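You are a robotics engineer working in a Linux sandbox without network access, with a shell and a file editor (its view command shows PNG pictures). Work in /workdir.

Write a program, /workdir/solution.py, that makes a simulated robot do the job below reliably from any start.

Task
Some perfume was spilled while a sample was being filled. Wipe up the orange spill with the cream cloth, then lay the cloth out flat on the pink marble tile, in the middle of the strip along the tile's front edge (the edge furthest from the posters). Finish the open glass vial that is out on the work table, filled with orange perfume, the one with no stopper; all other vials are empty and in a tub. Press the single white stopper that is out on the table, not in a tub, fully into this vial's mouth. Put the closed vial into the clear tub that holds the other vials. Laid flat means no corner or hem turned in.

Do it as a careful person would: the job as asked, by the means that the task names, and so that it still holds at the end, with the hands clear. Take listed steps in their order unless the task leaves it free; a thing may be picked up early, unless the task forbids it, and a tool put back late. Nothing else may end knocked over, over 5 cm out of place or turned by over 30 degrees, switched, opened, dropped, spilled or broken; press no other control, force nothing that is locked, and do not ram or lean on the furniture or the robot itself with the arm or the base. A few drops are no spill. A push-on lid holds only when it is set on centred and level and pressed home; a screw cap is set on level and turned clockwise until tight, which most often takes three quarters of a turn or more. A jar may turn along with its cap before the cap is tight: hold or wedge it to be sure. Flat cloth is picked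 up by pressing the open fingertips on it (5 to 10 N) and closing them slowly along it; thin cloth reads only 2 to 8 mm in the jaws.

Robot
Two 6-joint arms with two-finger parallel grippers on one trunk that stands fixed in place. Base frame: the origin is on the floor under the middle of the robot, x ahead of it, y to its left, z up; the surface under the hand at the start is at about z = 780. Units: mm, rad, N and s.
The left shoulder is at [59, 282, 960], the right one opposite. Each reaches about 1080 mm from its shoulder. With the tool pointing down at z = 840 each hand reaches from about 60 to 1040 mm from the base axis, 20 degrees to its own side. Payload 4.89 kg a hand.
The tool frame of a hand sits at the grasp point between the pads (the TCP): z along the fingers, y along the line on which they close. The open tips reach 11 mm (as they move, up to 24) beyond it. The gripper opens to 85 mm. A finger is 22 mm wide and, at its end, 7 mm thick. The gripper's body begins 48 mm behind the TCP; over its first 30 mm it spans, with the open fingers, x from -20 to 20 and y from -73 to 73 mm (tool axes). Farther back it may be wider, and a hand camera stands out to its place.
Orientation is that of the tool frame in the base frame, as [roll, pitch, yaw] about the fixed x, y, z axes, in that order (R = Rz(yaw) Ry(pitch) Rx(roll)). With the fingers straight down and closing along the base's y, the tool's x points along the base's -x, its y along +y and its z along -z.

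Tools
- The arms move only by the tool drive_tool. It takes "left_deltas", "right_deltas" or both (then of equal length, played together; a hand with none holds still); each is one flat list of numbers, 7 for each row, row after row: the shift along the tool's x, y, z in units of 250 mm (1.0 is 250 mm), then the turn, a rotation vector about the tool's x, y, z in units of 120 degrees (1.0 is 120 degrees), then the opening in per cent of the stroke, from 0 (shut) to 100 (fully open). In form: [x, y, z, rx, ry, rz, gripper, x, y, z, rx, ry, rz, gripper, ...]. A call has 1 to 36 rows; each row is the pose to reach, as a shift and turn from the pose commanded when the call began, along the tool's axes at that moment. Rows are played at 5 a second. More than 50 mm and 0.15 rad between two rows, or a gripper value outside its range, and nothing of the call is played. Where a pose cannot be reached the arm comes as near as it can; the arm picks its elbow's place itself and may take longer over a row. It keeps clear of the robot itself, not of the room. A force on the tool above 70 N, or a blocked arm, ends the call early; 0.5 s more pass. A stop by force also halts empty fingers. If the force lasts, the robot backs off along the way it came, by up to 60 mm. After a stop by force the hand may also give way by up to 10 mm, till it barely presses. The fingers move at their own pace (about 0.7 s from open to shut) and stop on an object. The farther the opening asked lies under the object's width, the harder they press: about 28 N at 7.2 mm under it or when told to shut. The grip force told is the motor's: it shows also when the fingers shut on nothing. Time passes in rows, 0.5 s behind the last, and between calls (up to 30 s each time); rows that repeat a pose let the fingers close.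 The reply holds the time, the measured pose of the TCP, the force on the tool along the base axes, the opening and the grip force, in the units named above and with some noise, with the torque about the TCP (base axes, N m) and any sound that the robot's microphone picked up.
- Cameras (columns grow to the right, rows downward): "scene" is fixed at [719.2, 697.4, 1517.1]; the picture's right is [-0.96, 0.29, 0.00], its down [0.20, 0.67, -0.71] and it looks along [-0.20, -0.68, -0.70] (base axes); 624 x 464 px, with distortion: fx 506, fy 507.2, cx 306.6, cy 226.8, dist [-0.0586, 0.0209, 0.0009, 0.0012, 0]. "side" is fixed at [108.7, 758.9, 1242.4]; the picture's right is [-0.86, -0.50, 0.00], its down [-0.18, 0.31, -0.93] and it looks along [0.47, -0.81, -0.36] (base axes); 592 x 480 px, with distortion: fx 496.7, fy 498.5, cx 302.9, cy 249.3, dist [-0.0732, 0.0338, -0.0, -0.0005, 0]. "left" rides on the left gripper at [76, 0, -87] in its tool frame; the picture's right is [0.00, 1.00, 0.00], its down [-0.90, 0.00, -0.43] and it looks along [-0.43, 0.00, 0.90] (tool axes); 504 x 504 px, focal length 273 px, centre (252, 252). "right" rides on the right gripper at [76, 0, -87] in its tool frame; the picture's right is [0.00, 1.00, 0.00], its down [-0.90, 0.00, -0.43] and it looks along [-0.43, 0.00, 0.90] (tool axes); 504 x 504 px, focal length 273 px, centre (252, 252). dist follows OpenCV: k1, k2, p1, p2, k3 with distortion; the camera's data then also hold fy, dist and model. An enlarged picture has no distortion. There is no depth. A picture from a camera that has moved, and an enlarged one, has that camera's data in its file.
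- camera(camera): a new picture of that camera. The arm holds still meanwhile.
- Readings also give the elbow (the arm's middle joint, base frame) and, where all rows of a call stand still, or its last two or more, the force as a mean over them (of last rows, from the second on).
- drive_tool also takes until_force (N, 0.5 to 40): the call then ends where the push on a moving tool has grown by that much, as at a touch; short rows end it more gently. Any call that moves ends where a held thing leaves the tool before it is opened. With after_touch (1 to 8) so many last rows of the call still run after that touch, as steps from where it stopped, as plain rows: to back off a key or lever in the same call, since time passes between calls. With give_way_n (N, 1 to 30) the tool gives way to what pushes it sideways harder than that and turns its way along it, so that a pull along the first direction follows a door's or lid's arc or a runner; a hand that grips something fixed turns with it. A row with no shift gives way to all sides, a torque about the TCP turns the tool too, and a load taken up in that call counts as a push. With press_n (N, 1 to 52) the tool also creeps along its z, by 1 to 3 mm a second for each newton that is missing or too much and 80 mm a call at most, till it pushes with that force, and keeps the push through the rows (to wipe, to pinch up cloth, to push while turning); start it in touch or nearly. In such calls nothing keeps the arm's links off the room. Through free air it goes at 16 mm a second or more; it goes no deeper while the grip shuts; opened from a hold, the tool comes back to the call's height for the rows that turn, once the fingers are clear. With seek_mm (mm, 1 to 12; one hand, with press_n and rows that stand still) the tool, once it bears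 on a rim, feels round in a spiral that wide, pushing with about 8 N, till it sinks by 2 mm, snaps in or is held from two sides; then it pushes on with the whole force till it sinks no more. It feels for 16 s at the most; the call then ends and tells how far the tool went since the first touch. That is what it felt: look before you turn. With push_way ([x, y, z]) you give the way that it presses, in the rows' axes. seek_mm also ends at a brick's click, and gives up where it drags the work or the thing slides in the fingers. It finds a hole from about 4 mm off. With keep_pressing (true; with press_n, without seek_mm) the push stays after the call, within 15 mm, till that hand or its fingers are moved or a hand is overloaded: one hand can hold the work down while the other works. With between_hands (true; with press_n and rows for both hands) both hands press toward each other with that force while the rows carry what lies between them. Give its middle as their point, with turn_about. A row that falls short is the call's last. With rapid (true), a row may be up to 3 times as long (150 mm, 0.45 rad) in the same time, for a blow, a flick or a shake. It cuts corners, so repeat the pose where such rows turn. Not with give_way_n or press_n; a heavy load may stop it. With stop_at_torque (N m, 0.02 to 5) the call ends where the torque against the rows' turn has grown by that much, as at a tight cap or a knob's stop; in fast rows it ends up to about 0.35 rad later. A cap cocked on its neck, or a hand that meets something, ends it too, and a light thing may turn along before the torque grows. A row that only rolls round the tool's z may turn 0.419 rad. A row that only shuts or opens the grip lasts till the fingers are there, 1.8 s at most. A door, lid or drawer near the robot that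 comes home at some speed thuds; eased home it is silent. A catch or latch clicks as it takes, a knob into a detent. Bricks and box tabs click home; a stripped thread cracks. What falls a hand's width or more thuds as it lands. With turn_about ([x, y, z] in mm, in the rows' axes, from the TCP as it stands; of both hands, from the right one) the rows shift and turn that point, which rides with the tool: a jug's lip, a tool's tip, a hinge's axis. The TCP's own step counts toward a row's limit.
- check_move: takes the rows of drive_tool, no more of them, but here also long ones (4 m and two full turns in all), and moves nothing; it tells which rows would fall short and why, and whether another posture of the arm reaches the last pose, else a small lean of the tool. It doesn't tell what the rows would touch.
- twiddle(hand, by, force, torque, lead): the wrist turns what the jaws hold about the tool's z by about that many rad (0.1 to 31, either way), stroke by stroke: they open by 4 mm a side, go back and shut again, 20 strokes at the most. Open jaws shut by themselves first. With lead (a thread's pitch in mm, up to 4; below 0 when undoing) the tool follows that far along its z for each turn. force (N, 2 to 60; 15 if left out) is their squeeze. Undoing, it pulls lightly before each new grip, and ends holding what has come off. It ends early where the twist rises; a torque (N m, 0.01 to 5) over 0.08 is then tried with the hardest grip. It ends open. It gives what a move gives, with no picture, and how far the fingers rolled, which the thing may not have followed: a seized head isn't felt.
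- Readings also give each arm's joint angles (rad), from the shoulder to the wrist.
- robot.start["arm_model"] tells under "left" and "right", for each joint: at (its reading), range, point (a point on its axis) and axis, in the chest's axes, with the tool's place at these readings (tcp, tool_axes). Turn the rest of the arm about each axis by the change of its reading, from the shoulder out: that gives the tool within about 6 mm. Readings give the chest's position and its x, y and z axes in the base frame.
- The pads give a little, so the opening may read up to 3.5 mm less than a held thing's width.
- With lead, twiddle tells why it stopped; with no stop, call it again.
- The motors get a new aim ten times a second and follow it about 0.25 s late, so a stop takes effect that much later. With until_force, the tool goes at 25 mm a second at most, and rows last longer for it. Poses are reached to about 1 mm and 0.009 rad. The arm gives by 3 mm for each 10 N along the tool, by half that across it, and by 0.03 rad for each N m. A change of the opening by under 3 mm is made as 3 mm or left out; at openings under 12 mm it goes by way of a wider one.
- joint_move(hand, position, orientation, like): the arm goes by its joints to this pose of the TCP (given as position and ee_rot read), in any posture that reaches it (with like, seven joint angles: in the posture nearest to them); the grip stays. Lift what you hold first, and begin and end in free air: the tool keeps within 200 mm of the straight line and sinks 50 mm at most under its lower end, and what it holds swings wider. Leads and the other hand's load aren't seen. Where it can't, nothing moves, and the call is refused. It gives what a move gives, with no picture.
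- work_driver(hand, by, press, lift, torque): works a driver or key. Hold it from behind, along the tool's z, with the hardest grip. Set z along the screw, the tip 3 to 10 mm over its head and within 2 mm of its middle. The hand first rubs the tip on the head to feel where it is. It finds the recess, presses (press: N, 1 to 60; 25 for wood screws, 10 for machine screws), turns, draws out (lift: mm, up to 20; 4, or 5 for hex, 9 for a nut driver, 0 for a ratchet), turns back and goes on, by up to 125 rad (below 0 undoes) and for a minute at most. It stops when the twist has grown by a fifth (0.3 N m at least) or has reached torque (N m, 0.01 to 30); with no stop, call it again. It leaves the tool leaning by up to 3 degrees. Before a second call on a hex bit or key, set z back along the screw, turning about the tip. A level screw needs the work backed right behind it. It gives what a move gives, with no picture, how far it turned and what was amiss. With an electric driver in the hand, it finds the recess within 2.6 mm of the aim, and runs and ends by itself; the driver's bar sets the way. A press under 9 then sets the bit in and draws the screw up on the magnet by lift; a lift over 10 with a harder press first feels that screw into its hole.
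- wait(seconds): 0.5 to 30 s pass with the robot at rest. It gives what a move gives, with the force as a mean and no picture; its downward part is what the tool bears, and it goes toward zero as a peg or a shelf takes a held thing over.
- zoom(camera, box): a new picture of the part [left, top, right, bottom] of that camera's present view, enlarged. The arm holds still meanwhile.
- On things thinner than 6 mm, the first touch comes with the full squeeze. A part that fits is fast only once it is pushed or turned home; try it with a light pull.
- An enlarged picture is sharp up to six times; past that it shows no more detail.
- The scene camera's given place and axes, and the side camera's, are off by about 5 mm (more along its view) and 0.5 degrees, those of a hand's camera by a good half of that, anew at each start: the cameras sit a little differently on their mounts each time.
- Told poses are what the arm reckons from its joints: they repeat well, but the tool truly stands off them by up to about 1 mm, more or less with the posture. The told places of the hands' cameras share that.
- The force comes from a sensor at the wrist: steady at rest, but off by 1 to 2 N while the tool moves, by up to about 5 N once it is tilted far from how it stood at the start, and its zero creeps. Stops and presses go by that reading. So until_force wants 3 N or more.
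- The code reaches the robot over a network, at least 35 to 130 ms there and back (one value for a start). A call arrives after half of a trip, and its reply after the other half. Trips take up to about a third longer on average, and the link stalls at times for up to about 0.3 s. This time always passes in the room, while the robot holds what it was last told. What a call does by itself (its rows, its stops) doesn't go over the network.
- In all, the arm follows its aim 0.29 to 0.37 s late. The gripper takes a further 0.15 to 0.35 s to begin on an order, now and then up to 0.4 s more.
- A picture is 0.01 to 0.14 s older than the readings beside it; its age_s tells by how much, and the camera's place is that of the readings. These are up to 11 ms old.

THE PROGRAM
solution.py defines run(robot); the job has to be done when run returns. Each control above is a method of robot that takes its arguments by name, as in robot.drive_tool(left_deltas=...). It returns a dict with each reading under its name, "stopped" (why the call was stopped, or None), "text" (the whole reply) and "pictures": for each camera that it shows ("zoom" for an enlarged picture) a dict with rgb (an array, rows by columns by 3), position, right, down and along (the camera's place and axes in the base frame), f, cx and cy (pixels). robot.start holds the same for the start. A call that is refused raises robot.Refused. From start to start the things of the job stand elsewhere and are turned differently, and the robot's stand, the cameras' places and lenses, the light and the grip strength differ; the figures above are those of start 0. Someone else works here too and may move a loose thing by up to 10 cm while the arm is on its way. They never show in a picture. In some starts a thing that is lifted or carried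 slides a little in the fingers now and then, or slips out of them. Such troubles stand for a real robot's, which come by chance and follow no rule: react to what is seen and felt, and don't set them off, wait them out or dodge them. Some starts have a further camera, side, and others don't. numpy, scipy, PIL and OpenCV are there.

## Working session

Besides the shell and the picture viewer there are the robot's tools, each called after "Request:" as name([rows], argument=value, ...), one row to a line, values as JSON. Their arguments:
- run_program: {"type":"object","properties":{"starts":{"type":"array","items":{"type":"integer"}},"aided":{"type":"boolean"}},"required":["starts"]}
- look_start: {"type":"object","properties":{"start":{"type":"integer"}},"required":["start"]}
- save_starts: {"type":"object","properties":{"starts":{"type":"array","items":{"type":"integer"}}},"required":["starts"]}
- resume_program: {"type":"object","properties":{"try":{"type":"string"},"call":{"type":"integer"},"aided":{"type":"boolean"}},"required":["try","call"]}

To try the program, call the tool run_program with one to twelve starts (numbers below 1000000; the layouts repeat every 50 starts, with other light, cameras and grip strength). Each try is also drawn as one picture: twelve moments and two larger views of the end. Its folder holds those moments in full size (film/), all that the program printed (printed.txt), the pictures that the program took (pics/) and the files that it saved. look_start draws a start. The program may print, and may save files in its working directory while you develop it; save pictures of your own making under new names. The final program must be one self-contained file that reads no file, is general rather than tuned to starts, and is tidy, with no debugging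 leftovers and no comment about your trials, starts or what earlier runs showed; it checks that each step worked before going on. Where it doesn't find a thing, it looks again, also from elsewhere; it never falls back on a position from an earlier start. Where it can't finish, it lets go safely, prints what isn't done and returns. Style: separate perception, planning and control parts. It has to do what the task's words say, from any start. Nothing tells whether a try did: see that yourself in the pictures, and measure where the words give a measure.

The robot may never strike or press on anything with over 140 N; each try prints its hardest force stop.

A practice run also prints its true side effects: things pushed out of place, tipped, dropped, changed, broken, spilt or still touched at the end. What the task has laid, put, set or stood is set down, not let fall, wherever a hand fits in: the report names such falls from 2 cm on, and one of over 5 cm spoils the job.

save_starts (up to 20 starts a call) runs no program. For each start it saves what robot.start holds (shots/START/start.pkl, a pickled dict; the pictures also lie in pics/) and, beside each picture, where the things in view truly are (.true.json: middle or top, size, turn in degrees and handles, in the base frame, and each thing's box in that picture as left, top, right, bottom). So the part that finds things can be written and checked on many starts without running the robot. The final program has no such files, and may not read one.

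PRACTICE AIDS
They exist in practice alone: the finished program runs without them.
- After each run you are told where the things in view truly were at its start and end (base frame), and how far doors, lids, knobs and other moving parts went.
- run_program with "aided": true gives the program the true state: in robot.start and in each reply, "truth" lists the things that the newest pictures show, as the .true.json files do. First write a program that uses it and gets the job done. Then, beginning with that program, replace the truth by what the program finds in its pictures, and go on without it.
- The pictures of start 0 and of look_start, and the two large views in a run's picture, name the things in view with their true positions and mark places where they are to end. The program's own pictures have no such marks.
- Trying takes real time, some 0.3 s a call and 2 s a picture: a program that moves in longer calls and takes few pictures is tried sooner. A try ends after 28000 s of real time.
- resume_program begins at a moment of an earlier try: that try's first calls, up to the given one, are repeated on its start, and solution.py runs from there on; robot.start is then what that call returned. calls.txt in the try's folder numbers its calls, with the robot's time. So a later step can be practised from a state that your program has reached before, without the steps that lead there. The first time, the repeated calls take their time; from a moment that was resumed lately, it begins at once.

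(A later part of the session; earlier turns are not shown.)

```bash
cd /workdir && wc -l src/*.py
```

```text
  217 src/a_geometry.py
  107 src/b1_view.py
  153 src/b2_fit.py
  104 src/b3_plan.py
   66 src/b4_held.py
  249 src/b5_scene.py
  247 src/c_planning.py
  238 src/d_control.py
  177 src/e_lookout.py
  406 src/f_job.py
 1964 total
```

```bash
cd /workdir && cat src/a_geometry.py src/b1_view.py src/b2_fit.py
```

```text
"""Wipe up the spill, lay the cloth flat, stopper the open vial and stand it in the tub.

The file has five parts: geometry, perception, planning, control and the job itself.
Lengths are in mm and angles in degrees; places are in the robot's base frame.
"""
from dataclasses import dataclass
from itertools import product, takewhile

import cv2
import numpy as np
from scipy import ndimage
from scipy.optimize import least_squares, minimize
from scipy.spatial import cKDTree
from scipy.spatial.transform import Rotation

# ======================================================================================
# Geometry
# ======================================================================================

UP = np.array([0.0, 0.0, 1.0])
TABLE_Z = 780.0
NEAREST_WORK = 290.0

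STROKE = 85.2
PAD_HALF_WIDTH = 11.0
PAD_CORNER_RADIUS = 5.0
PAD_THICKNESS = 7.5

PICTURE_SIZE = 504
FOCAL_LENGTH = 272.8
CAMERA_PLACE = np.array([76.5, 0.0, -86.0])
CAMERA_AXES = np.array([[0.0, -0.9029, -0.4298], [1.0, 0.0, 0.0], [0.0, -0.4298, 0.9029]])

VIAL_RADIUS = 6.0
VIAL_HEIGHT = 36.0
CLOSED_HEIGHT = 40.2
RIM_RADII = (4.3, 5.9)
PERFUME_RADIUS = 4.9
PERFUME_LEVELS = (1.5, 18.0)

HEAD_RADIUS = 5.85
HEAD_LENGTH = 4.6
PLUG_END = 10.5
STOPPER_LENGTH = 35.9
WAND_RADIUS = 1.0
PLUG_RADII = (4.15, 3.8)
# The stopper's outline: (start, end, radius at start, radius at end), from the top of its head.
STOPPER_PARTS = ((0.0, HEAD_LENGTH, HEAD_RADIUS, HEAD_RADIUS),
                 (HEAD_LENGTH, PLUG_END, 4.25, 3.7),
                 (PLUG_END, STOPPER_LENGTH, WAND_RADIUS, WAND_RADIUS))
LYING_SLOPE = 8.8

CLOTH_HALF = (60.0, 68.5)
STRIP_DEPTH = 140.0
STRIP_MARGIN = 10.0
STOCK_SETBACK = 340.0
TUB_HEIGHT = 55.8
TUB_FLOOR_HEIGHT = 1.6
TUB_FLARE = 10.5
# The tub's three bright rim lines: (half width, half length, corner radius, height).
TUB_RIMS = ((60.5, 86.5, 25.2, 55.7), (57.4, 83.5, 23.2, 55.9), (55.5, 81.8, 21.5, 48.8))


def unit(vector):
    vector = np.asarray(vector, float)
    return vector / np.linalg.norm(vector)


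def distance(a, b):
    """Distance between two places, seen from above."""
    return float(np.hypot(a[0] - b[0], a[1] - b[1]))


def at_height(place, height):
    """The point that lies `height` above the table at `place`."""
    return np.array([place[0], place[1], TABLE_Z + height])


def heading(angle):
    return np.array([np.cos(np.radians(angle)), np.sin(np.radians(angle)), 0.0])


def bearing(vector):
    return float(np.degrees(np.arctan2(vector[1], vector[0])))


def wrap(angle, period=360.0):
    return (angle + period / 2) % period - period / 2


def angle_between(a, b):
    return float(np.degrees(np.arccos(np.clip(unit(a) @ unit(b), -1.0, 1.0))))


def turn_onto(a, b):
    """The smallest rotation that takes direction a to direction b."""
    return Rotation.align_vectors([unit(b)], [unit(a)])[0].as_matrix()


def attitude(yaw=0.0, tilt=0.0):
    """Tool axes with the hand's camera facing along `yaw` and the fingers raised that way by `tilt`."""
    return Rotation.from_euler("ZY", [yaw, -tilt], degrees=True).as_matrix() @ np.diag([-1.0, 1.0, -1.0])


def tip_reach(opening):
    """How far the fingertips stand beyond the TCP at this opening."""
    return float(np.sqrt(57.15 ** 2 - (opening / 2 - 4.9) ** 2) - 32.4)


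@dataclass
class Pose:
    """A frame: its origin and its axes (as columns)."""
    origin: np.ndarray
    axes: np.ndarray

    @staticmethod
    def placing(local, place, axes):
        """The frame with these axes whose point `local` lies at `place`."""
        return Pose(np.asarray(place, float) - axes @ np.asarray(local, float), axes)

    def to_world(self, local):
        return np.asarray(local, float) @ self.axes.T + self.origin

    def to_local(self, points):
        return (np.asarray(points, float) - self.origin) @ self.axes

    def carrying(self, frame):
        return Pose(self.to_world(frame.origin), self.axes @ frame.axes)

    def shifted(self, shift):
        return Pose(self.origin + shift, self.axes)

    def raised(self, height):
        return self.shifted(height * UP)


@dataclass
class Patch:
    """A rectangle on the table, maybe with rounded corners and a height; its first half size lies along `yaw`."""
    centre: np.ndarray
    yaw: float
    half: tuple
    radius: float = 0.0
    height: float = 0.0

    @property
    def frame(self):
        return Pose(at_height(self.centre, 0.0), Rotation.from_euler("z", self.yaw, degrees=True).as_matrix())

    def to_local(self, points):
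        return (np.asarray(points, float)[..., :2] - self.centre[:2]) @ self.frame.axes[:2, :2]

    def to_world(self, local, height=0.0):
        local = np.asarray(local, float)
        return self.frame.to_world(np.concatenate([local, np.full_like(local[..., :1], height)], axis=-1))

    def gap(self, points):
        """How far points lie outside the patch, seen from above; negative inside it."""
        beyond = np.abs(self.to_local(points)) - self.half + self.radius
        return np.linalg.norm(np.maximum(beyond, 0), axis=-1) + np.minimum(beyond.max(axis=-1), 0) - self.radius

    def gap_in_space(self, points):
        aside, above = self.gap(points), np.asarray(points)[..., 2] - TABLE_Z - self.height
        return np.hypot(np.maximum(aside, 0), np.maximum(above, 0)) + np.minimum(np.maximum(aside, above), 0)

    def outline(self, count=80, height=0.0):
        """Evenly spaced points round the patch."""
        arcs = np.radians(np.linspace(0, 90, 7) + 90 * np.arange(4)[:, None])
        hubs = np.array([[1, 1], [-1, 1], [-1, -1], [1, -1]]) * (np.array(self.half) - self.radius)
        ring = (hubs[:, None] + max(self.radius, 1e-3) * np.dstack([np.cos(arcs), np.sin(arcs)])).reshape(-1, 2)
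        ring = np.vstack([ring, ring[:1]])
        run = np.r_[0, np.cumsum(np.linalg.norm(np.diff(ring, axis=0), axis=1))]
        marks = np.linspace(0, run[-1], count, endpoint=False)
        return self.to_world(np.c_[np.interp(marks, run, ring[:, 0]), np.interp(marks, run, ring[:, 1])], height)


def cloth_at(centre, yaw):
    return Patch(np.array(centre[:2], float), yaw, CLOTH_HALF, height=8.0)


def vial_at(place):
    return Patch(np.array(place[:2], float), 0.0, (VIAL_RADIUS,) * 2, VIAL_RADIUS, CLOSED_HEIGHT + 2)


def tub_at(centre, yaw, rim=0):
    width, length, radius, _ = TUB_RIMS[rim]
    return Patch(np.array(centre[:2], float), yaw, (width, length), radius, TUB_HEIGHT)


@dataclass
class Stopper:
    """The top of the stopper's head and the direction in which its wand points."""
    top: np.ndarray
    axis: np.ndarray

    @staticmethod
    def lying(place, yaw):
        slope = np.radians(LYING_SLOPE)
        height = HEAD_RADIUS * np.cos(slope) + HEAD_LENGTH * np.sin(slope)
        return Stopper(at_height(place, height), heading(yaw) * np.cos(slope) - UP * np.sin(slope))

    @property
    def patch(self):
        """The room that the stopper takes up when it lies."""
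        return Patch(self.point(STOPPER_LENGTH / 2)[:2], bearing(self.axis), (STOPPER_LENGTH / 2, HEAD_RADIUS),
                     height=2 * HEAD_RADIUS)

    def point(self, along):
        return self.top + along * self.axis

    def to_world(self, pose):
        return Stopper(pose.to_world(self.top), pose.axes @ self.axis)

    def to_local(self, pose):
        return Stopper(pose.to_local(self.top), self.axis @ pose.axes)


# ======================================================================================
# Perception
# ======================================================================================

class View:
    """A picture from a hand's camera, with the frame of that camera and the opening of its gripper."""

    def __init__(self, picture, camera, opening, balance):
        self.rgb = picture["rgb"].astype(np.float32) * np.float32(balance)
        self.focal = picture["f"]
        self.centre = np.array([picture["cx"], picture["cy"]]) - 0.5
        self.camera, self.opening = camera, opening

    def project(self, points):
        local = self.camera.to_local(points)
        return local[..., :2] / np.maximum(local[..., 2:], 1.0) * self.focal + self.centre

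    def on_plane(self, pixels, height=0.0):
        """Where the rays through these pixels meet the level `height` above the table."""
        flat = (np.asarray(pixels, float) - self.centre) / self.focal
        rays = np.concatenate([flat, np.ones_like(flat[..., :1])], axis=-1) @ self.camera.axes.T
        return self.camera.origin + rays * (TABLE_Z + height - self.camera.origin[2]) / rays[..., 2:]

    def scale_at(self, point):
        """Pixels per mm at this point."""
        return self.focal / self.camera.to_local(point)[2]

    def shows(self, points):
        """Which of these points lie in the picture and are not hidden by the camera's own gripper."""
        pixels = self.project(points)
        right, down = np.moveaxis((pixels - self.centre) / self.focal, -1, 0)
        tip = ([PAD_HALF_WIDTH, self.opening / 2, tip_reach(self.opening)] - CAMERA_PLACE) @ CAMERA_AXES
        hidden = (down > 0.62) | ((down > tip[1] / tip[2] - 0.03) & (np.abs(right) > 0.9 * tip[0] / tip[2] - 0.05))
        return np.all((pixels >= 2) & (pixels < np.array(self.rgb.shape[1::-1]) - 2), axis=-1) & ~hidden


def sample(image, pixels):
    """The image's values, interpolated at an array of (column, row) pairs."""
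    spots = np.clip(pixels, 0, np.array(image.shape[1::-1]) - 1.001)
    column, row = spots[..., 0].astype(int), spots[..., 1].astype(int)
    right, down = (np.reshape(spots[..., k] % 1, column.shape + (1,) * (image.ndim - 2)) for k in (0, 1))
    return ((image[row, column] * (1 - right) + image[row, column + 1] * right) * (1 - down)
            + (image[row + 1, column] * (1 - right) + image[row + 1, column + 1] * right) * down)


def whiteness(rgb):
    return rgb.min(axis=-1)


def grey_balance(view):
    """Gains for red, green and blue that make the commonest colour in a picture's upper half grey."""
    pixels = view.rgb[:len(view.rgb) // 2].reshape(-1, 3) + 1
    return np.clip(np.median(pixels[:, 1:2] / pixels, axis=0), 0.88, 1.12)


def pad_outline(side):
    """The edge of an open pad's inner face near its tip, in the tool frame."""
    radius, tip = PAD_CORNER_RADIUS, tip_reach(STROKE)
    inset = PAD_HALF_WIDTH - radius
    arc = np.linspace(0, np.pi / 2, 60)
    near = np.c_[inset + radius * np.cos(arc), tip - radius + radius * np.sin(arc)]
    end = np.c_[np.linspace(inset, -inset, 100), np.full(100, tip)][1:-1]
    far = near[::-1] * [-1, 1]
    back = np.c_[np.full(120, -PAD_HALF_WIDTH), np.linspace(tip - radius, tip - 20, 120)][1:]
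    flat = np.vstack([near, end, far, back])
    return np.c_[flat[:, 0], np.full(len(flat), side * STROKE / 2), flat[:, 1]]


def pad_edge(view, side):
    """Pixels on the inner edge of the dark pad that reaches into an enlarged picture."""
    grey = cv2.GaussianBlur(view.rgb.max(axis=2), (0, 0), 1.0)
    grey = grey if side < 0 else grey[:, ::-1]
    level = (np.percentile(grey, 8) + np.median(grey[:, -100:])) / 2
    labels, count = ndimage.label(grey < level)
    if not count:
        return np.zeros((0, 2))
    pad = labels == 1 + np.argmax(np.bincount(labels.ravel())[1:])
    top = np.flatnonzero(pad.any(axis=1))[0]
    rows = np.arange(top + 3, min(top + 330, len(pad)), 3)
    columns = np.array([np.flatnonzero(pad[row]).max(initial=0) + 0.5 for row in rows])
    return np.c_[columns if side < 0 else pad.shape[1] - 1 - columns, rows]


def fit_camera_mount(views):
    """The camera's frame on the tool, from enlarged pictures of both open pads; None if they don't fit."""
    edges = {side: pad_edge(view, side) for side, view in views.items()}
    if min(len(edge) for edge in edges.values()) < 60:
        return None

    def mount(change):
        return Pose(CAMERA_PLACE + change[:3], CAMERA_AXES @ Rotation.from_rotvec(change[3:] / 1000).as_matrix())

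    def misfit(change):
        gaps = []
        for side, view in views.items():
            view.camera = mount(change)
            outline = view.project(pad_outline(side))
            nearest = cKDTree(outline).query(edges[side])[1]
            along = np.gradient(outline, axis=0)[nearest]
            offset = edges[side] - outline[nearest]
            gaps.append((offset[:, 0] * along[:, 1] - offset[:, 1] * along[:, 0]) / np.hypot(*along.T))
        return np.concatenate(gaps + [change[:3] / 3, change[3:] / 2])

    fit = least_squares(misfit, np.zeros(6), loss="soft_l1")
    return mount(fit.x) if np.percentile(np.abs(fit.fun), 80) < 1.5 else None


STROKE_POINTS = 8
VIAL_SUPPORT = 0.24


def side_strokes(view, top, axis, span, radii, pieces):
    """Both silhouette lines of a round part, cut into strokes: (points, outward directions)."""
    across = unit(np.cross(axis, top + span[0] * axis - view.camera.origin))
    share = np.linspace(0, 1, pieces * STROKE_POINTS)[:, None]
    middle = top + (span[0] + share * (span[1] - span[0])) * axis
    radius = radii[0] + share * (radii[1] - radii[0])
    return (np.vstack([middle + radius * across, middle - radius * across]),
            np.repeat([across, -across], len(share), axis=0))


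def end_strokes(view, centre, outward, radius, pieces, spread=0.9):
    """The arc that a round end shows as its silhouette, cut into strokes."""
    toward = view.camera.origin - centre
    across = unit(np.cross(outward, toward))
    depth = unit(np.cross(across, outward))
    depth *= -np.sign(depth @ toward) * np.sign(outward @ toward)
    arc = np.linspace(-spread, spread, pieces * STROKE_POINTS)[:, None]
    radial = np.sin(arc) * across + np.cos(arc) * depth
    return centre + radius * radial, radial + 0.3 * outward


def ring_strokes(centre, radius, pieces):
    """A level circle, cut into strokes."""
    arc = np.linspace(0, 2 * np.pi, pieces * STROKE_POINTS, endpoint=False)
    radial = np.c_[np.cos(arc), np.sin(arc), 0 * arc]
    return centre + radius * radial, radial


class Edges:
    """Tells how well strokes lie on the edges of a picture; `blur` is in mm at the point `near`."""

    def __init__(self, view, near, blur, channels=None, scale=25.0):
        self.view, self.scale = view, scale
        sigma = max(blur * view.scale_at(near), 0.6)
        smooth = np.atleast_3d(cv2.GaussianBlur(view.rgb if channels is None else channels, (0, 0), sigma))
        self.slopes = np.dstack(np.gradient(smooth, axis=(1, 0))) * np.float32(2.5 * sigma)

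    def steps(self, *strokes):
        """For each stroke and channel, by how much the inside exceeds the outside."""
        points, outward = (np.vstack(part) for part in zip(*strokes))
        pixels = self.view.project(points)
        normals = self.view.project(points + 0.1 * outward) - pixels
        normals /= np.linalg.norm(normals, axis=1, keepdims=True) + 1e-9
        slopes = sample(self.slopes, pixels).reshape(len(pixels), 2, -1)
        across = -np.einsum("nkc,nk->nc", slopes, normals)
        return across.reshape(-1, STROKE_POINTS, across.shape[1]).mean(axis=1)

    def support(self, *strokes):
        """From 0 (no edge under the strokes) to 1 (a strong one under all of them)."""
        step = np.linalg.norm(self.steps(*strokes), axis=1)
        return float(np.mean(step / (step + self.scale)))

    def signed_support(self, *strokes):
        """Like support, but only an inside that exceeds the outside counts."""
        step = self.steps(*strokes).mean(axis=1)
        return float(np.mean(step / (np.abs(step) + self.scale)))


def climb(score, start, steps):
    """The parameters near `start` at which the score is highest."""
    simplex = np.vstack([start, start + np.diag(steps)])
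    options = {"initial_simplex": simplex, "xatol": 0.01, "fatol": 1e-4, "maxfev": 120 * len(start)}
    return minimize(lambda values: -score(values), start, method="Nelder-Mead", options=options).x


def wand_strokes(view, stopper, start=PLUG_END + 0.5):
    return [side_strokes(view, stopper.top, stopper.axis, (start, STOPPER_LENGTH - 0.5), (WAND_RADIUS,) * 2, 4),
            end_strokes(view, stopper.point(STOPPER_LENGTH), stopper.axis, WAND_RADIUS, 1)]


def plug_strokes(view, stopper):
    return [side_strokes(view, stopper.top, stopper.axis, (HEAD_LENGTH + 1, PLUG_END - 1), PLUG_RADII, 2)]


def head_strokes(view, stopper):
    return [side_strokes(view, stopper.top, stopper.axis, (0.4, HEAD_LENGTH - 0.4), (HEAD_RADIUS,) * 2, 1),
            end_strokes(view, stopper.top, -stopper.axis, HEAD_RADIUS, 3)]


def refine_lying_stopper(view, guess):
    """The lying stopper fitted to a close picture, and the support for the least clear of its parts."""
    values = np.array([*guess.top[:2], bearing(guess.axis)])
    for blur in (0.45, 0.18):
        edges = Edges(view, guess.top, blur)

        def score(trial):
            stopper = Stopper.lying(trial[:2], trial[2])
            return edges.support(*head_strokes(view, stopper), *plug_strokes(view, stopper),
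                                 *wand_strokes(view, stopper))

        values = climb(score, values, np.array([1.0, 1.0, 3.0]) * blur)
    stopper = Stopper.lying(values[:2], values[2])
    return stopper, min(edges.support(*part(view, stopper)) for part in (head_strokes, plug_strokes, wand_strokes))


def orangeness(rgb):
    """High for the perfume, about zero for grey, white and pink."""
    red, green, blue = np.moveaxis(rgb, -1, 0)
    return 255 * np.minimum(green - blue, 1.5 * (red - green)) / (red + 30)


def perfume_strokes(view, place):
    foot = at_height(place, 0.0)
    low, high = PERFUME_LEVELS
    return [side_strokes(view, foot, UP, (low + 1, high - 3), (PERFUME_RADIUS,) * 2, 3),
            end_strokes(view, foot + low * UP, -UP, PERFUME_RADIUS, 3)]


def rim_strokes(place):
    return [ring_strokes(at_height(place, VIAL_HEIGHT), radius, 8) for radius in RIM_RADII]


def refine_vial(view, guess):
    """The place of the standing vial, open or closed, fitted to a close picture, and the support for it."""
    place = np.array(guess[:2], float)
    orange = orangeness(view.rgb)
    for blur in (1.6, 0.6, 0.2):
        perfume = Edges(view, at_height(place, 10), blur, orange)
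        glass = Edges(view, at_height(place, VIAL_HEIGHT), blur)

        def score(trial):
            top = max(glass.support(*rim_strokes(trial)),
                      glass.support(ring_strokes(at_height(trial, CLOSED_HEIGHT), HEAD_RADIUS, 10)))
            return 0.75 * perfume.signed_support(*perfume_strokes(view, trial)) + 0.25 * top

        place = climb(score, place, [1.5 * blur] * 2)
    return place, score(place)


def is_open(view, place):
    """Whether a close picture from above shows perfume through the mouth of the vial there, or its bare rim."""
    mouth = np.vstack([ring_strokes(at_height(place, VIAL_HEIGHT + 1), radius, 3)[0] for radius in (0.7, 1.4, 2.1)])
    return np.median(orangeness(sample(view.rgb, view.project(mouth)))) > 7 \
        or Edges(view, at_height(place, VIAL_HEIGHT), 0.2).support(*rim_strokes(place)) > 0.5


def is_in_vial(view, stopper):
    """Whether perfume surrounds the wand of a lying stopper."""
    beside = side_strokes(view, stopper.top, stopper.axis, (PLUG_END + 3, STOPPER_LENGTH - 3), (2.8, 2.8), 2)[0]
    return np.percentile(orangeness(sample(view.rgb, view.project(beside))), 35) > 22


def held_vial_offset(view, place, lift):
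    """How far from hanging `lift` above `place` a close picture shows the vial; infinite if it doesn't show it."""
    view.camera = view.camera.raised(-lift)
    seen, support = refine_vial(view, place)
    return distance(seen, place) if support > VIAL_SUPPORT / 2 else np.inf
```

```bash
cd /workdir && cat src/b3_plan.py src/b4_held.py src/b5_scene.py
```

```text
class Plan:
    """Views redrawn as one map of the level `height` above the table; x runs down the rows, y along them."""

    def __init__(self, views, low, high, step, height=0.0):
        self.low, self.step, self.height = np.array(low[:2], float), step, height
        shape = np.ceil((np.array(high[:2]) - self.low) / step).astype(int)
        self.points = self.to_world(np.moveaxis(np.indices(shape)[::-1], 0, -1))
        self.rgb, nearness = None, np.zeros(shape)
        for view in views:
            shrink = view.scale_at(view.on_plane(np.array(view.rgb.shape[1::-1]) / 2, height)) * step
            source = cv2.GaussianBlur(view.rgb, (0, 0), 0.35 * shrink) if shrink > 1.5 else view.rgb
            rgb = cv2.remap(source, view.project(self.points).astype(np.float32), None, cv2.INTER_LINEAR,
                            borderMode=cv2.BORDER_REPLICATE)
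            near = view.shows(self.points) / np.linalg.norm(self.points - view.camera.origin, axis=-1)
            self.rgb = rgb if self.rgb is None else np.where((near > nearness)[..., None], rgb, self.rgb)
            nearness = np.maximum(nearness, near)
        self.seen = nearness > 0

    @staticmethod
    def around(view, place, reach, step, height=0.0):
        return Plan([view], np.array(place[:2]) - reach, np.array(place[:2]) + reach, step, height)

    @staticmethod
    def of(views, area, step, height=0.0, margin=30.0):
        """A map of an area and the margin round it."""
        outline = area.outline()
        return Plan(views, outline.min(axis=0) - margin, outline.max(axis=0) + margin, step, height)

    def to_world(self, pixels):
        flat = np.asarray(pixels, float)[..., ::-1] * self.step + self.low
        return np.concatenate([flat, np.full_like(flat[..., :1], TABLE_Z + self.height)], axis=-1)

    def to_pixels(self, points):
        return ((np.asarray(points, float)[..., :2] - self.low) / self.step)[..., ::-1]

    def smooth(self, image, blur):
        return cv2.GaussianBlur(np.float32(image), (0, 0), blur / self.step)

    def seen_within(self, margin):
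        """Where everything within `margin` is seen."""
        return cv2.distanceTransform(np.pad(self.seen, 1).astype(np.uint8), cv2.DIST_L2, 3)[1:-1, 1:-1] \
            > margin / self.step

    def peaks(self, score, spacing, count):
        """The highest points of a score map, at least `spacing` apart, as (row, column) pairs."""
        score, found = np.float32(score), []
        while len(found) < count and score.max() > 0:
            row, column = np.unravel_index(np.argmax(score), score.shape)
            found.append((row, column))
            score = cv2.circle(score.copy(), (int(column), int(row)), int(spacing / self.step), 0, -1)
        return found


def best_turn(responses):
    """From (yaw, score map) pairs: the best score at each pixel and the yaw that gives it."""
    best = yaws = None
    for yaw, score in responses:
        yaws = np.full(score.shape, float(yaw)) if best is None else np.where(score > best, yaw, yaws)
        best = score if best is None else np.maximum(best, score)
    return best, yaws


def stopper_stencils(yaw, step):
    """A lying stopper from above, centred on its middle: weights for its head, its wand and their borders."""
    span = np.arange(-int(23 / step), int(23 / step) + 1) * step
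    x, y = np.meshgrid(span, span, indexing="ij")
    way = heading(yaw)
    along, across = x * way[0] + y * way[1] + STOPPER_LENGTH / 2, np.abs(y * way[0] - x * way[1])
    gaps = [np.max([across - np.interp(along, [first, last], radii), first - along, along - last], axis=0)
            for first, last, *radii in STOPPER_PARTS]
    head, wand = np.minimum(*gaps[:2]), gaps[2]
    border = (np.minimum(head, wand) > 0.8) & (np.minimum(head, wand) < 4.0)
    parts = [np.clip(0.5 - head / step, 0, 1), np.clip(0.5 - wand / step, 0, 1),
             border & (head < wand), border & (head >= wand)]
    return [np.float32(part / part.sum()) for part in parts]


def spot_lying_stoppers(plan, allowed, count):
    """Likely lying stoppers on the allowed part of a map, the likeliest first, each with its score."""
    white = whiteness(plan.rgb)

    def score(yaw):
        stencils = stopper_stencils(yaw, plan.step)
        head, wand, by_head, by_wand = (cv2.filter2D(white, -1, part) for part in stencils)
        border = (stencils[2] + stencils[3]) / 2
        unrest = np.sqrt(np.maximum(cv2.filter2D(white ** 2, -1, border) - ((by_head + by_wand) / 2) ** 2, 0))
        head, wand = np.maximum(head - by_head, 0), np.maximum(wand - by_wand, 0.01)
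        return np.sqrt(head * wand) * np.minimum(1.3 * head / wand, 1) ** 2 / (unrest + 4)

    best, yaws = best_turn((yaw, score(yaw)) for yaw in range(0, 360, 8))
    return [(Stopper.lying(plan.points[peak] - heading(yaws[peak]) * STOPPER_LENGTH / 2, yaws[peak]), best[peak])
            for peak in plan.peaks(best * (allowed & plan.seen_within(12)), 20, count)]


def lying_stopper_near(view, place):
    """The lying stopper that a close picture shows near this place, or None."""
    plan = Plan.around(view, place, 36, 0.6, height=3.5)
    for guess, contrast in spot_lying_stoppers(plan, plan.seen, 1):
        stopper, support = refine_lying_stopper(view, guess)
        if support > 0.42 and contrast > 1.3:
            return stopper
    return None


def trace_wand(view, guess, swing=30.0, slide=5.0):
    """The held stopper as this view alone shows it, level with the guess in depth, and its support."""
    step = 0.125
    across = unit(np.cross(guess.axis, guess.top - view.camera.origin))
    along, aside = np.arange(0, 48, step), np.arange(-slide - 4, slide + 4, step)
    smooth = cv2.GaussianBlur(view.rgb, (0, 0), max(0.6, step * view.scale_at(guess.top)))
    edge = int(WAND_RADIUS / step)

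    def strip(angle, lengths):
        axis = guess.axis * np.cos(np.radians(angle)) + across * np.sin(np.radians(angle))
        points = guess.top + lengths[:, None, None] * axis + aside[:, None] * across
        return axis, sample(smooth, view.project(points))

    def best_line(angle):
        profiles = strip(angle, np.linspace(15, 31, 32))[1].reshape(4, 8, len(aside), 3).mean(axis=1)
        steps = np.linalg.norm(profiles[:, 4:] - profiles[:, :-4], axis=2)
        strength = np.pad(steps / (steps + 15.0), ((0, 0), (2, 2)))
        both = np.sqrt(np.roll(strength, edge, axis=1) * np.roll(strength, -edge, axis=1)).mean(axis=0)
        both[np.abs(aside) > slide] = 0
        return both.max(), angle, int(np.argmax(both))

    angle = max(best_line(angle) for angle in np.arange(-swing, swing + 1, 1.0))[1]
    _, angle, column = max(best_line(angle + change) for change in np.arange(-0.8, 0.9, 0.2))
    axis, band = strip(angle, along)
    core = band[:, column - edge:column + edge + 1]
    flanks = (band[:, column - edge - 5] + band[:, column + edge + 5])[:, None] / 2
    relief = (core - flanks).reshape(len(along), -1)
    drop = np.linalg.norm(ndimage.gaussian_filter1d(core.reshape(len(along), -1), 2, axis=0, order=1), axis=1)
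    presence = np.linalg.norm(ndimage.gaussian_filter1d(relief, 3, axis=0), axis=1)
    ending = drop * np.clip(1 - np.roll(presence, -10) / (np.roll(presence, 10) + 1), 0, 1)
    ending[np.abs(along - STOPPER_LENGTH) > 7] = 0
    tip = guess.top + along[np.argmax(ending)] * axis + aside[column] * across
    edges = Edges(view, tip, 0.15, scale=15.0)

    def placed(values):
        turned = unit(axis + values[0] / 20 * across)
        return Stopper(tip + values[1] * across + (values[2] - STOPPER_LENGTH) * turned, turned)

    def score(values):
        return edges.support(*wand_strokes(view, placed(values), start=14.0))

    values = climb(score, np.zeros(3), [0.15, 0.15, 0.15])
    return placed(values), score(values)


def merge_stoppers(views, traces):
    """The stopper in space, from what two views from different sides show of it."""
    planes = [unit(np.cross(trace.axis, trace.top - view.camera.origin)) for view, trace in zip(views, traces)]
    axis = unit(np.cross(*planes))
    axis *= np.sign(axis @ traces[0].axis)
    rows, sides = [], []
    for view, trace, plane, weight in zip(views, traces, planes, (0.02, 0.01)):
        tip = trace.point(STOPPER_LENGTH)
        lengthwise = unit(np.cross(plane, tip - view.camera.origin)) * weight
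        rows += [plane, lengthwise]
        sides += [plane @ tip, lengthwise @ tip]
    tip = np.linalg.lstsq(np.array(rows), np.array(sides), rcond=None)[0]
    return Stopper(tip - STOPPER_LENGTH * axis, axis)


def cross_bearings(views, places):
    """The place on the table where the views' lines of sight to their own estimates cross."""
    normals = [np.cross(unit(np.r_[place - view.camera.origin[:2], 0]), UP)[:2] for view, place in zip(views, places)]
    return np.linalg.solve(normals, [normal @ place for normal, place in zip(normals, places)])


def pinkness(rgb):
    red, green, blue = np.moveaxis(rgb, -1, 0)
    return 255 * (red - green - np.maximum(1.2 * (green - blue) - 0.3 * (red - green), 0)) / (red + 30)


def find_strip(plan):
    """The strip along the pink tile's edge that faces the robot; None if the map doesn't show all of it."""
    pink = (plan.smooth(pinkness(plan.rgb), 1.5) > 14) & plan.seen
    labels, count = ndimage.label(ndimage.binary_opening(pink, iterations=2))
    if not count:
        return None
    tile = labels == 1 + np.argmax(np.bincount(labels.ravel())[1:])
    columns = np.flatnonzero(tile.any(axis=0))
    front = plan.to_world(np.c_[columns, np.argmax(tile[:, columns], axis=0) - 0.5])
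    line = least_squares(lambda v: v[0] + v[1] * front[:, 1] - front[:, 0], [np.median(front[:, 0]), 0.0],
                         loss="cauchy").x
    band = Patch(np.array([line[0], 0.0]), -np.degrees(np.arctan(line[1])), (0, 0))
    depth, along = band.to_local(plan.points[tile]).T
    slices = [along[np.abs(depth - level) < plan.step] for level in range(10, 100, 6)]
    if min(len(part) for part in slices) < 100:
        return None
    ends = np.percentile([part.min() for part in slices], 30), np.percentile([part.max() for part in slices], 70)
    beyond = band.to_world([[-8, ends[0] - 8], [-8, ends[1] + 8]])
    if sample(np.float32(plan.seen), plan.to_pixels(beyond)).min() < 1:
        return None
    centre = band.to_world([STRIP_MARGIN + STRIP_DEPTH / 2, np.mean(ends)])
    return Patch(centre[:2], band.yaw, (STRIP_DEPTH / 2, (ends[1] - ends[0]) / 2))


def find_puddles(plan, allowed, level=20.0, least_area=20.0):
    """The orange puddles on the allowed part of a map, the largest first, each as the points it covers."""
    orange = plan.smooth(orangeness(plan.rgb), 1.2)
    around = ndimage.median_filter(orange[::8, ::8], size=int(12 / plan.step) * 2 + 1)
    around = cv2.resize(around, orange.shape[::-1], interpolation=cv2.INTER_LINEAR)
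    wet = (orange - np.clip(around, 0, 15) > level) & plan.seen & allowed
    labels, count = ndimage.label(ndimage.binary_closing(wet, iterations=int(3 / plan.step)))
    puddles = [plan.points[labels == label] for label in range(1, count + 1)]
    return sorted((part for part in puddles if len(part) * plan.step ** 2 >= least_area), key=len, reverse=True)


def spot_vials(view, area, count):
    """Likely places of small orange things in an area, the likeliest first, each with its contrast."""
    plan = Plan.of([view], area, 1.2, height=9.0)
    orange = orangeness(plan.smooth(plan.rgb, 1.5))
    ring = cv2.circle(np.zeros((31, 31), np.uint8), (15, 15), 14, 1, 2)
    contrast = plan.smooth(orange, 2.0) - np.maximum(cv2.dilate(plan.smooth(orange, 3.0), ring), 0)
    contrast *= plan.seen_within(5) & (area.gap(plan.points) < 0)
    return [(plan.points[peak][:2], float(contrast[peak])) for peak in plan.peaks(contrast, 25, count)]


def line_stencil(points, step):
    """Weights that average a map over these points, given in mm from the stencil's middle."""
    size = int(np.abs(points[:, :2]).max() / step) + 2
    stencil = np.zeros((2 * size + 1,) * 2, np.float32)
    np.add.at(stencil, tuple(np.round(points[:, :2] / step).astype(int).T + size), 1 / len(points))
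    return stencil


def bright_lines(image, blur):
    """From -1 to 1: how much a pixel lies on a thin bright line; `blur` is in pixels."""
    return np.tanh((cv2.GaussianBlur(image, (0, 0), blur) - cv2.GaussianBlur(image, (0, 0), 3 * blur)) / 6)


def spot_tubs(view, area, count):
    """Likely tubs in an area, the likeliest first, each with the support for its rim."""
    plan = Plan.of([view], area, 2.0, TUB_HEIGHT, margin=100.0)
    lines = np.where(plan.seen, bright_lines(whiteness(plan.rgb), 1.0), np.float32(0.15))

    def support(yaw):
        quarters = [cv2.filter2D(lines, -1, line_stencil(part, plan.step))
                    for part in np.split(tub_at((0, 0), yaw, 1).outline(400), 4)]
        return (np.mean(quarters, axis=0) + np.min(quarters, axis=0)) / 2

    best, yaws = best_turn((yaw, support(yaw)) for yaw in range(0, 180, 4))
    best *= area.gap(plan.points) < 0
    return [(tub_at(plan.points[peak], yaws[peak]), float(best[peak])) for peak in plan.peaks(best, 100, count)]


def refine_tub(view, guess):
    """The tub fitted to a close picture, and the support that the picture gives it."""
    white, scale = whiteness(view.rgb), view.scale_at(at_height(guess.centre, TUB_HEIGHT))
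    rims = np.vstack([tub_at((0, 0), 0, rim).outline(80, TUB_RIMS[rim][3]) - TABLE_Z * UP for rim in range(3)])

    def score(trial):
        points = tub_at(trial[:2], trial[2]).frame.to_world(rims)
        seen = view.shows(points)
        return float(np.sum(sample(lines, view.project(points)) * seen) / max(seen.sum(), len(rims) / 2))

    lines = bright_lines(white, 2.0 * scale)
    values = climb(score, np.array([*guess.centre, guess.yaw]), [3.0, 3.0, 3.0])
    lines = bright_lines(white, max(0.5 * scale, 0.7))
    grid = values + np.moveaxis(np.mgrid[-5:5:9j, -5:5:9j, -3:3:7j], 0, -1).reshape(-1, 3)
    values = max((climb(score, start, [0.5, 0.5, 0.5]) for start in sorted(grid, key=score)[-3:]), key=score)
    return tub_at(values[:2], values[2]), score(values)


def find_tubs(views, area):
    """The tubs whose rims these views show."""
    sightings = [(tub, support, view) for view in views for tub, support in spot_tubs(view, area, 2) if support > 0.28]
    tubs = []
    for guess in distinct([sighting[:2] for sighting in sightings], lambda tub: tub.centre, 100):
        same = [sighting for sighting in sightings if distance(sighting[0].centre, guess.centre) < 15]
        tub, support = max((refine_tub(view, tub) for tub, _, view in same), key=lambda fit: fit[1])
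        if support + max(sighting[1] for sighting in same) > 0.93:
            tubs.append(tub)
    return tubs


def head_marks(view, tub):
    """A map of a tub at the level of its vials' heads, and how much each place looks like a round white head."""
    plan = Plan.around(view, tub.centre, 95, 0.5, TUB_FLOOR_HEIGHT + CLOSED_HEIGHT - 1)
    x, y = (np.indices((41, 41)) - 20) * plan.step
    radius, angle = np.hypot(x, y), np.degrees(np.arctan2(y, x))
    white = whiteness(plan.rgb)

    def mean_over(middle, inner, outer):
        part = (np.abs(wrap(angle - middle)) < 30) & (radius > inner) & (radius < outer)
        return cv2.filter2D(white, -1, np.float32(part / part.sum()))

    steps = np.sort([mean_over(middle, 3.8, 5.4) - mean_over(middle, 6.6, 8.4) for middle in range(0, 360, 45)], axis=0)
    return plan, steps[1:6].mean(axis=0) * (plan.seen & (tub.gap(plan.points) < -12))


def spot_heads(view, tub):
    """Where this view shows round white heads in a tub, in the tub's frame."""
    plan, marks = head_marks(view, tub)
    peaks = plan.peaks(marks, 10, 30)
    level = max(0.35 * np.median([marks[peak] for peak in peaks[:9]] or [0]), 8.0)
    return np.reshape([tub.to_local(plan.points[peak]) for peak in peaks if marks[peak] > level], (-1, 2))


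def find_heads(views, tub):
    """Where vials stand in a tub, in its frame: the heads that at least two views agree on."""
    heads, sightings = [], np.vstack([spot_heads(view, tub) for view in views])
    while len(sightings):
        same = np.linalg.norm(sightings - sightings[0], axis=1) < 3.5
        if same.sum() >= 2:
            heads.append(sightings[same].mean(axis=0))
        sightings = sightings[~same]
    return np.reshape(heads, (-1, 2))


def find_litter(views, tub):
    """Points of a tub's floor, in its frame, at which every view shows something white."""
    floor = np.moveaxis(np.mgrid[-50:50:0.5, -76:76:0.5], 0, -1)
    points = tub.to_world(floor, TUB_FLOOR_HEIGHT + 2.5)
    disc = cv2.getStructuringElement(cv2.MORPH_ELLIPSE, (33, 33))
    relief = []
    for view in views:
        white = cv2.GaussianBlur(np.float32(sample(whiteness(view.rgb), view.project(points))), (0, 0), 1.0)
        relief.append(cv2.dilate(cv2.morphologyEx(white, cv2.MORPH_TOPHAT, disc), np.ones((4, 4))))
    return floor[::2, ::2][np.min(relief, axis=0)[::2, ::2] > 22]


def cloth_sides(cloth, count=24, inset=0.0):
    """For each side of the cloth: points along it, and its outward direction."""
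    sides = []
    for index in range(4):
        outward, along = (cloth.frame.axes @ heading(90 * index + turn) for turn in (0, 90))
        reach, length = cloth.half[index % 2], cloth.half[1 - index % 2] - inset
        middle = at_height(cloth.centre, 2.0) + reach * outward
        sides.append((middle + np.linspace(-length, length, count)[:, None] * along, outward))
    return sides


def spot_cloths(views, area, count):
    """Likely places of the flat cloth in an area, the likeliest first."""
    plan = Plan.of(views, area, 2.0, height=2.0)
    smooth = plan.smooth(plan.rgb, 2.5)
    slopes = np.gradient(np.dstack([smooth[..., 1], 2 * pinkness(smooth)]), axis=(0, 1))
    cream = np.float32((smooth[..., 1] > 1.025 * smooth[..., 2]) & (pinkness(smooth) < 10) & plan.seen)
    grid = np.moveaxis(np.mgrid[-0.9:0.9:40j, -0.9:0.9:40j], 0, -1).reshape(-1, 2)

    def support(yaw):
        cloth, sides = cloth_at((0, 0), yaw), []
        for points, outward in cloth_sides(cloth, 60):
            step = np.linalg.norm(outward[0] * slopes[0] + outward[1] * slopes[1], axis=-1) * plan.seen
            sides.append(cv2.filter2D(np.float32(step / (step + 4)), -1, line_stencil(points, plan.step)))
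        filled = cv2.filter2D(cream, -1, line_stencil(cloth.to_world(grid * cloth.half), plan.step))
        return (np.min(sides, axis=0) + np.mean(sides, axis=0)) / 2 * (0.3 + 0.7 * filled)

    best, yaws = best_turn((yaw, support(yaw)) for yaw in range(0, 180, 4))
    best *= area.gap(plan.points) < -40
    return [cloth_at(plan.points[peak], yaws[peak]) for peak in plan.peaks(best, 30, count)]


def strongest_path(strength, stiffness):
    """For each row, the column on the path down the rows that gathers most strength and bends little."""
    columns = np.arange(strength.shape[1])
    cost = stiffness * (columns[:, None] - columns) ** 2
    total, choices = strength[0], []
    for row in strength[1:]:
        choices.append(np.argmax(total - cost, axis=1))
        total = row + np.max(total - cost, axis=1)
    path = [np.argmax(total)]
    for choice in reversed(choices):
        path.append(choice[path[-1]])
    return np.array(path[::-1])


def trace_side(view, smooth, points, outward, span):
    """For each point along a side of the cloth: how far out its edge lies, and how strong that edge is."""
    offsets = np.arange(-span, span + 0.1, 0.5)
    band = points[:, None] + offsets[:, None] * outward
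    step = sample(smooth, view.project(band - outward)) - sample(smooth, view.project(band + outward))
    size = np.linalg.norm(step, axis=-1) * np.where(step.sum(axis=-1) > 0, 1.0, 0.5)
    strength = size / (size + 40) * view.shows(band)
    path = strongest_path(strength - 0.1 * (offsets / span) ** 2, 0.008)
    return offsets[path], strength[np.arange(len(path)), path]


def trace_cloth(view, guess):
    """The cloth fitted to a close picture, the support for its weakest side, and how far any part is turned in."""
    cloth = guess
    smooth = cv2.GaussianBlur(view.rgb, (0, 0), max(0.6, 0.5 * view.scale_at(at_height(guess.centre, 0))))
    for span in (20, 14, 14):
        levers, offsets, supports = [], [], []
        for points, outward in cloth_sides(cloth, 30, inset=3.0):
            points = points[view.shows(points + 5 * outward) & view.shows(points - 5 * outward)]
            if len(points) >= 6:
                offset, strength = trace_side(view, smooth, points, outward, span)
                turn = np.radians(np.cross(points - at_height(cloth.centre, 0), outward)[:, 2])
                levers.append(np.c_[np.tile(outward[:2], (len(points), 1)), turn])
                offsets.append(offset)
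                supports.append(strength.mean())
        if len(supports) < 2:
            return guess, 0.0, 0.0
        levers, offsets = np.vstack(levers), np.concatenate(offsets)
        fit = least_squares(lambda change: np.r_[levers @ change - offsets, 0.1 * change], np.zeros(3),
                            loss="soft_l1", f_scale=2.0)
        cloth = cloth_at(cloth.centre + fit.x[:2], cloth.yaw + fit.x[2])
    return cloth, float(min(supports)), float(fit.fun[:-3].max())


def head_score(view, tub):
    """How strongly a view shows standing vials' heads in a tub."""
    plan, marks = head_marks(view, tub)
    return sum(marks[peak] for peak in plan.peaks(marks, 10, 12))


def distinct(sightings, place_of, spacing):
    """From (thing, score) pairs: the things, the best first, without those that repeat a better one."""
    things = []
    for thing, _ in sorted(sightings, key=lambda sighting: -sighting[1]):
        if all(distance(place_of(thing), place_of(other)) > spacing for other in things):
            things.append(thing)
    return things
```

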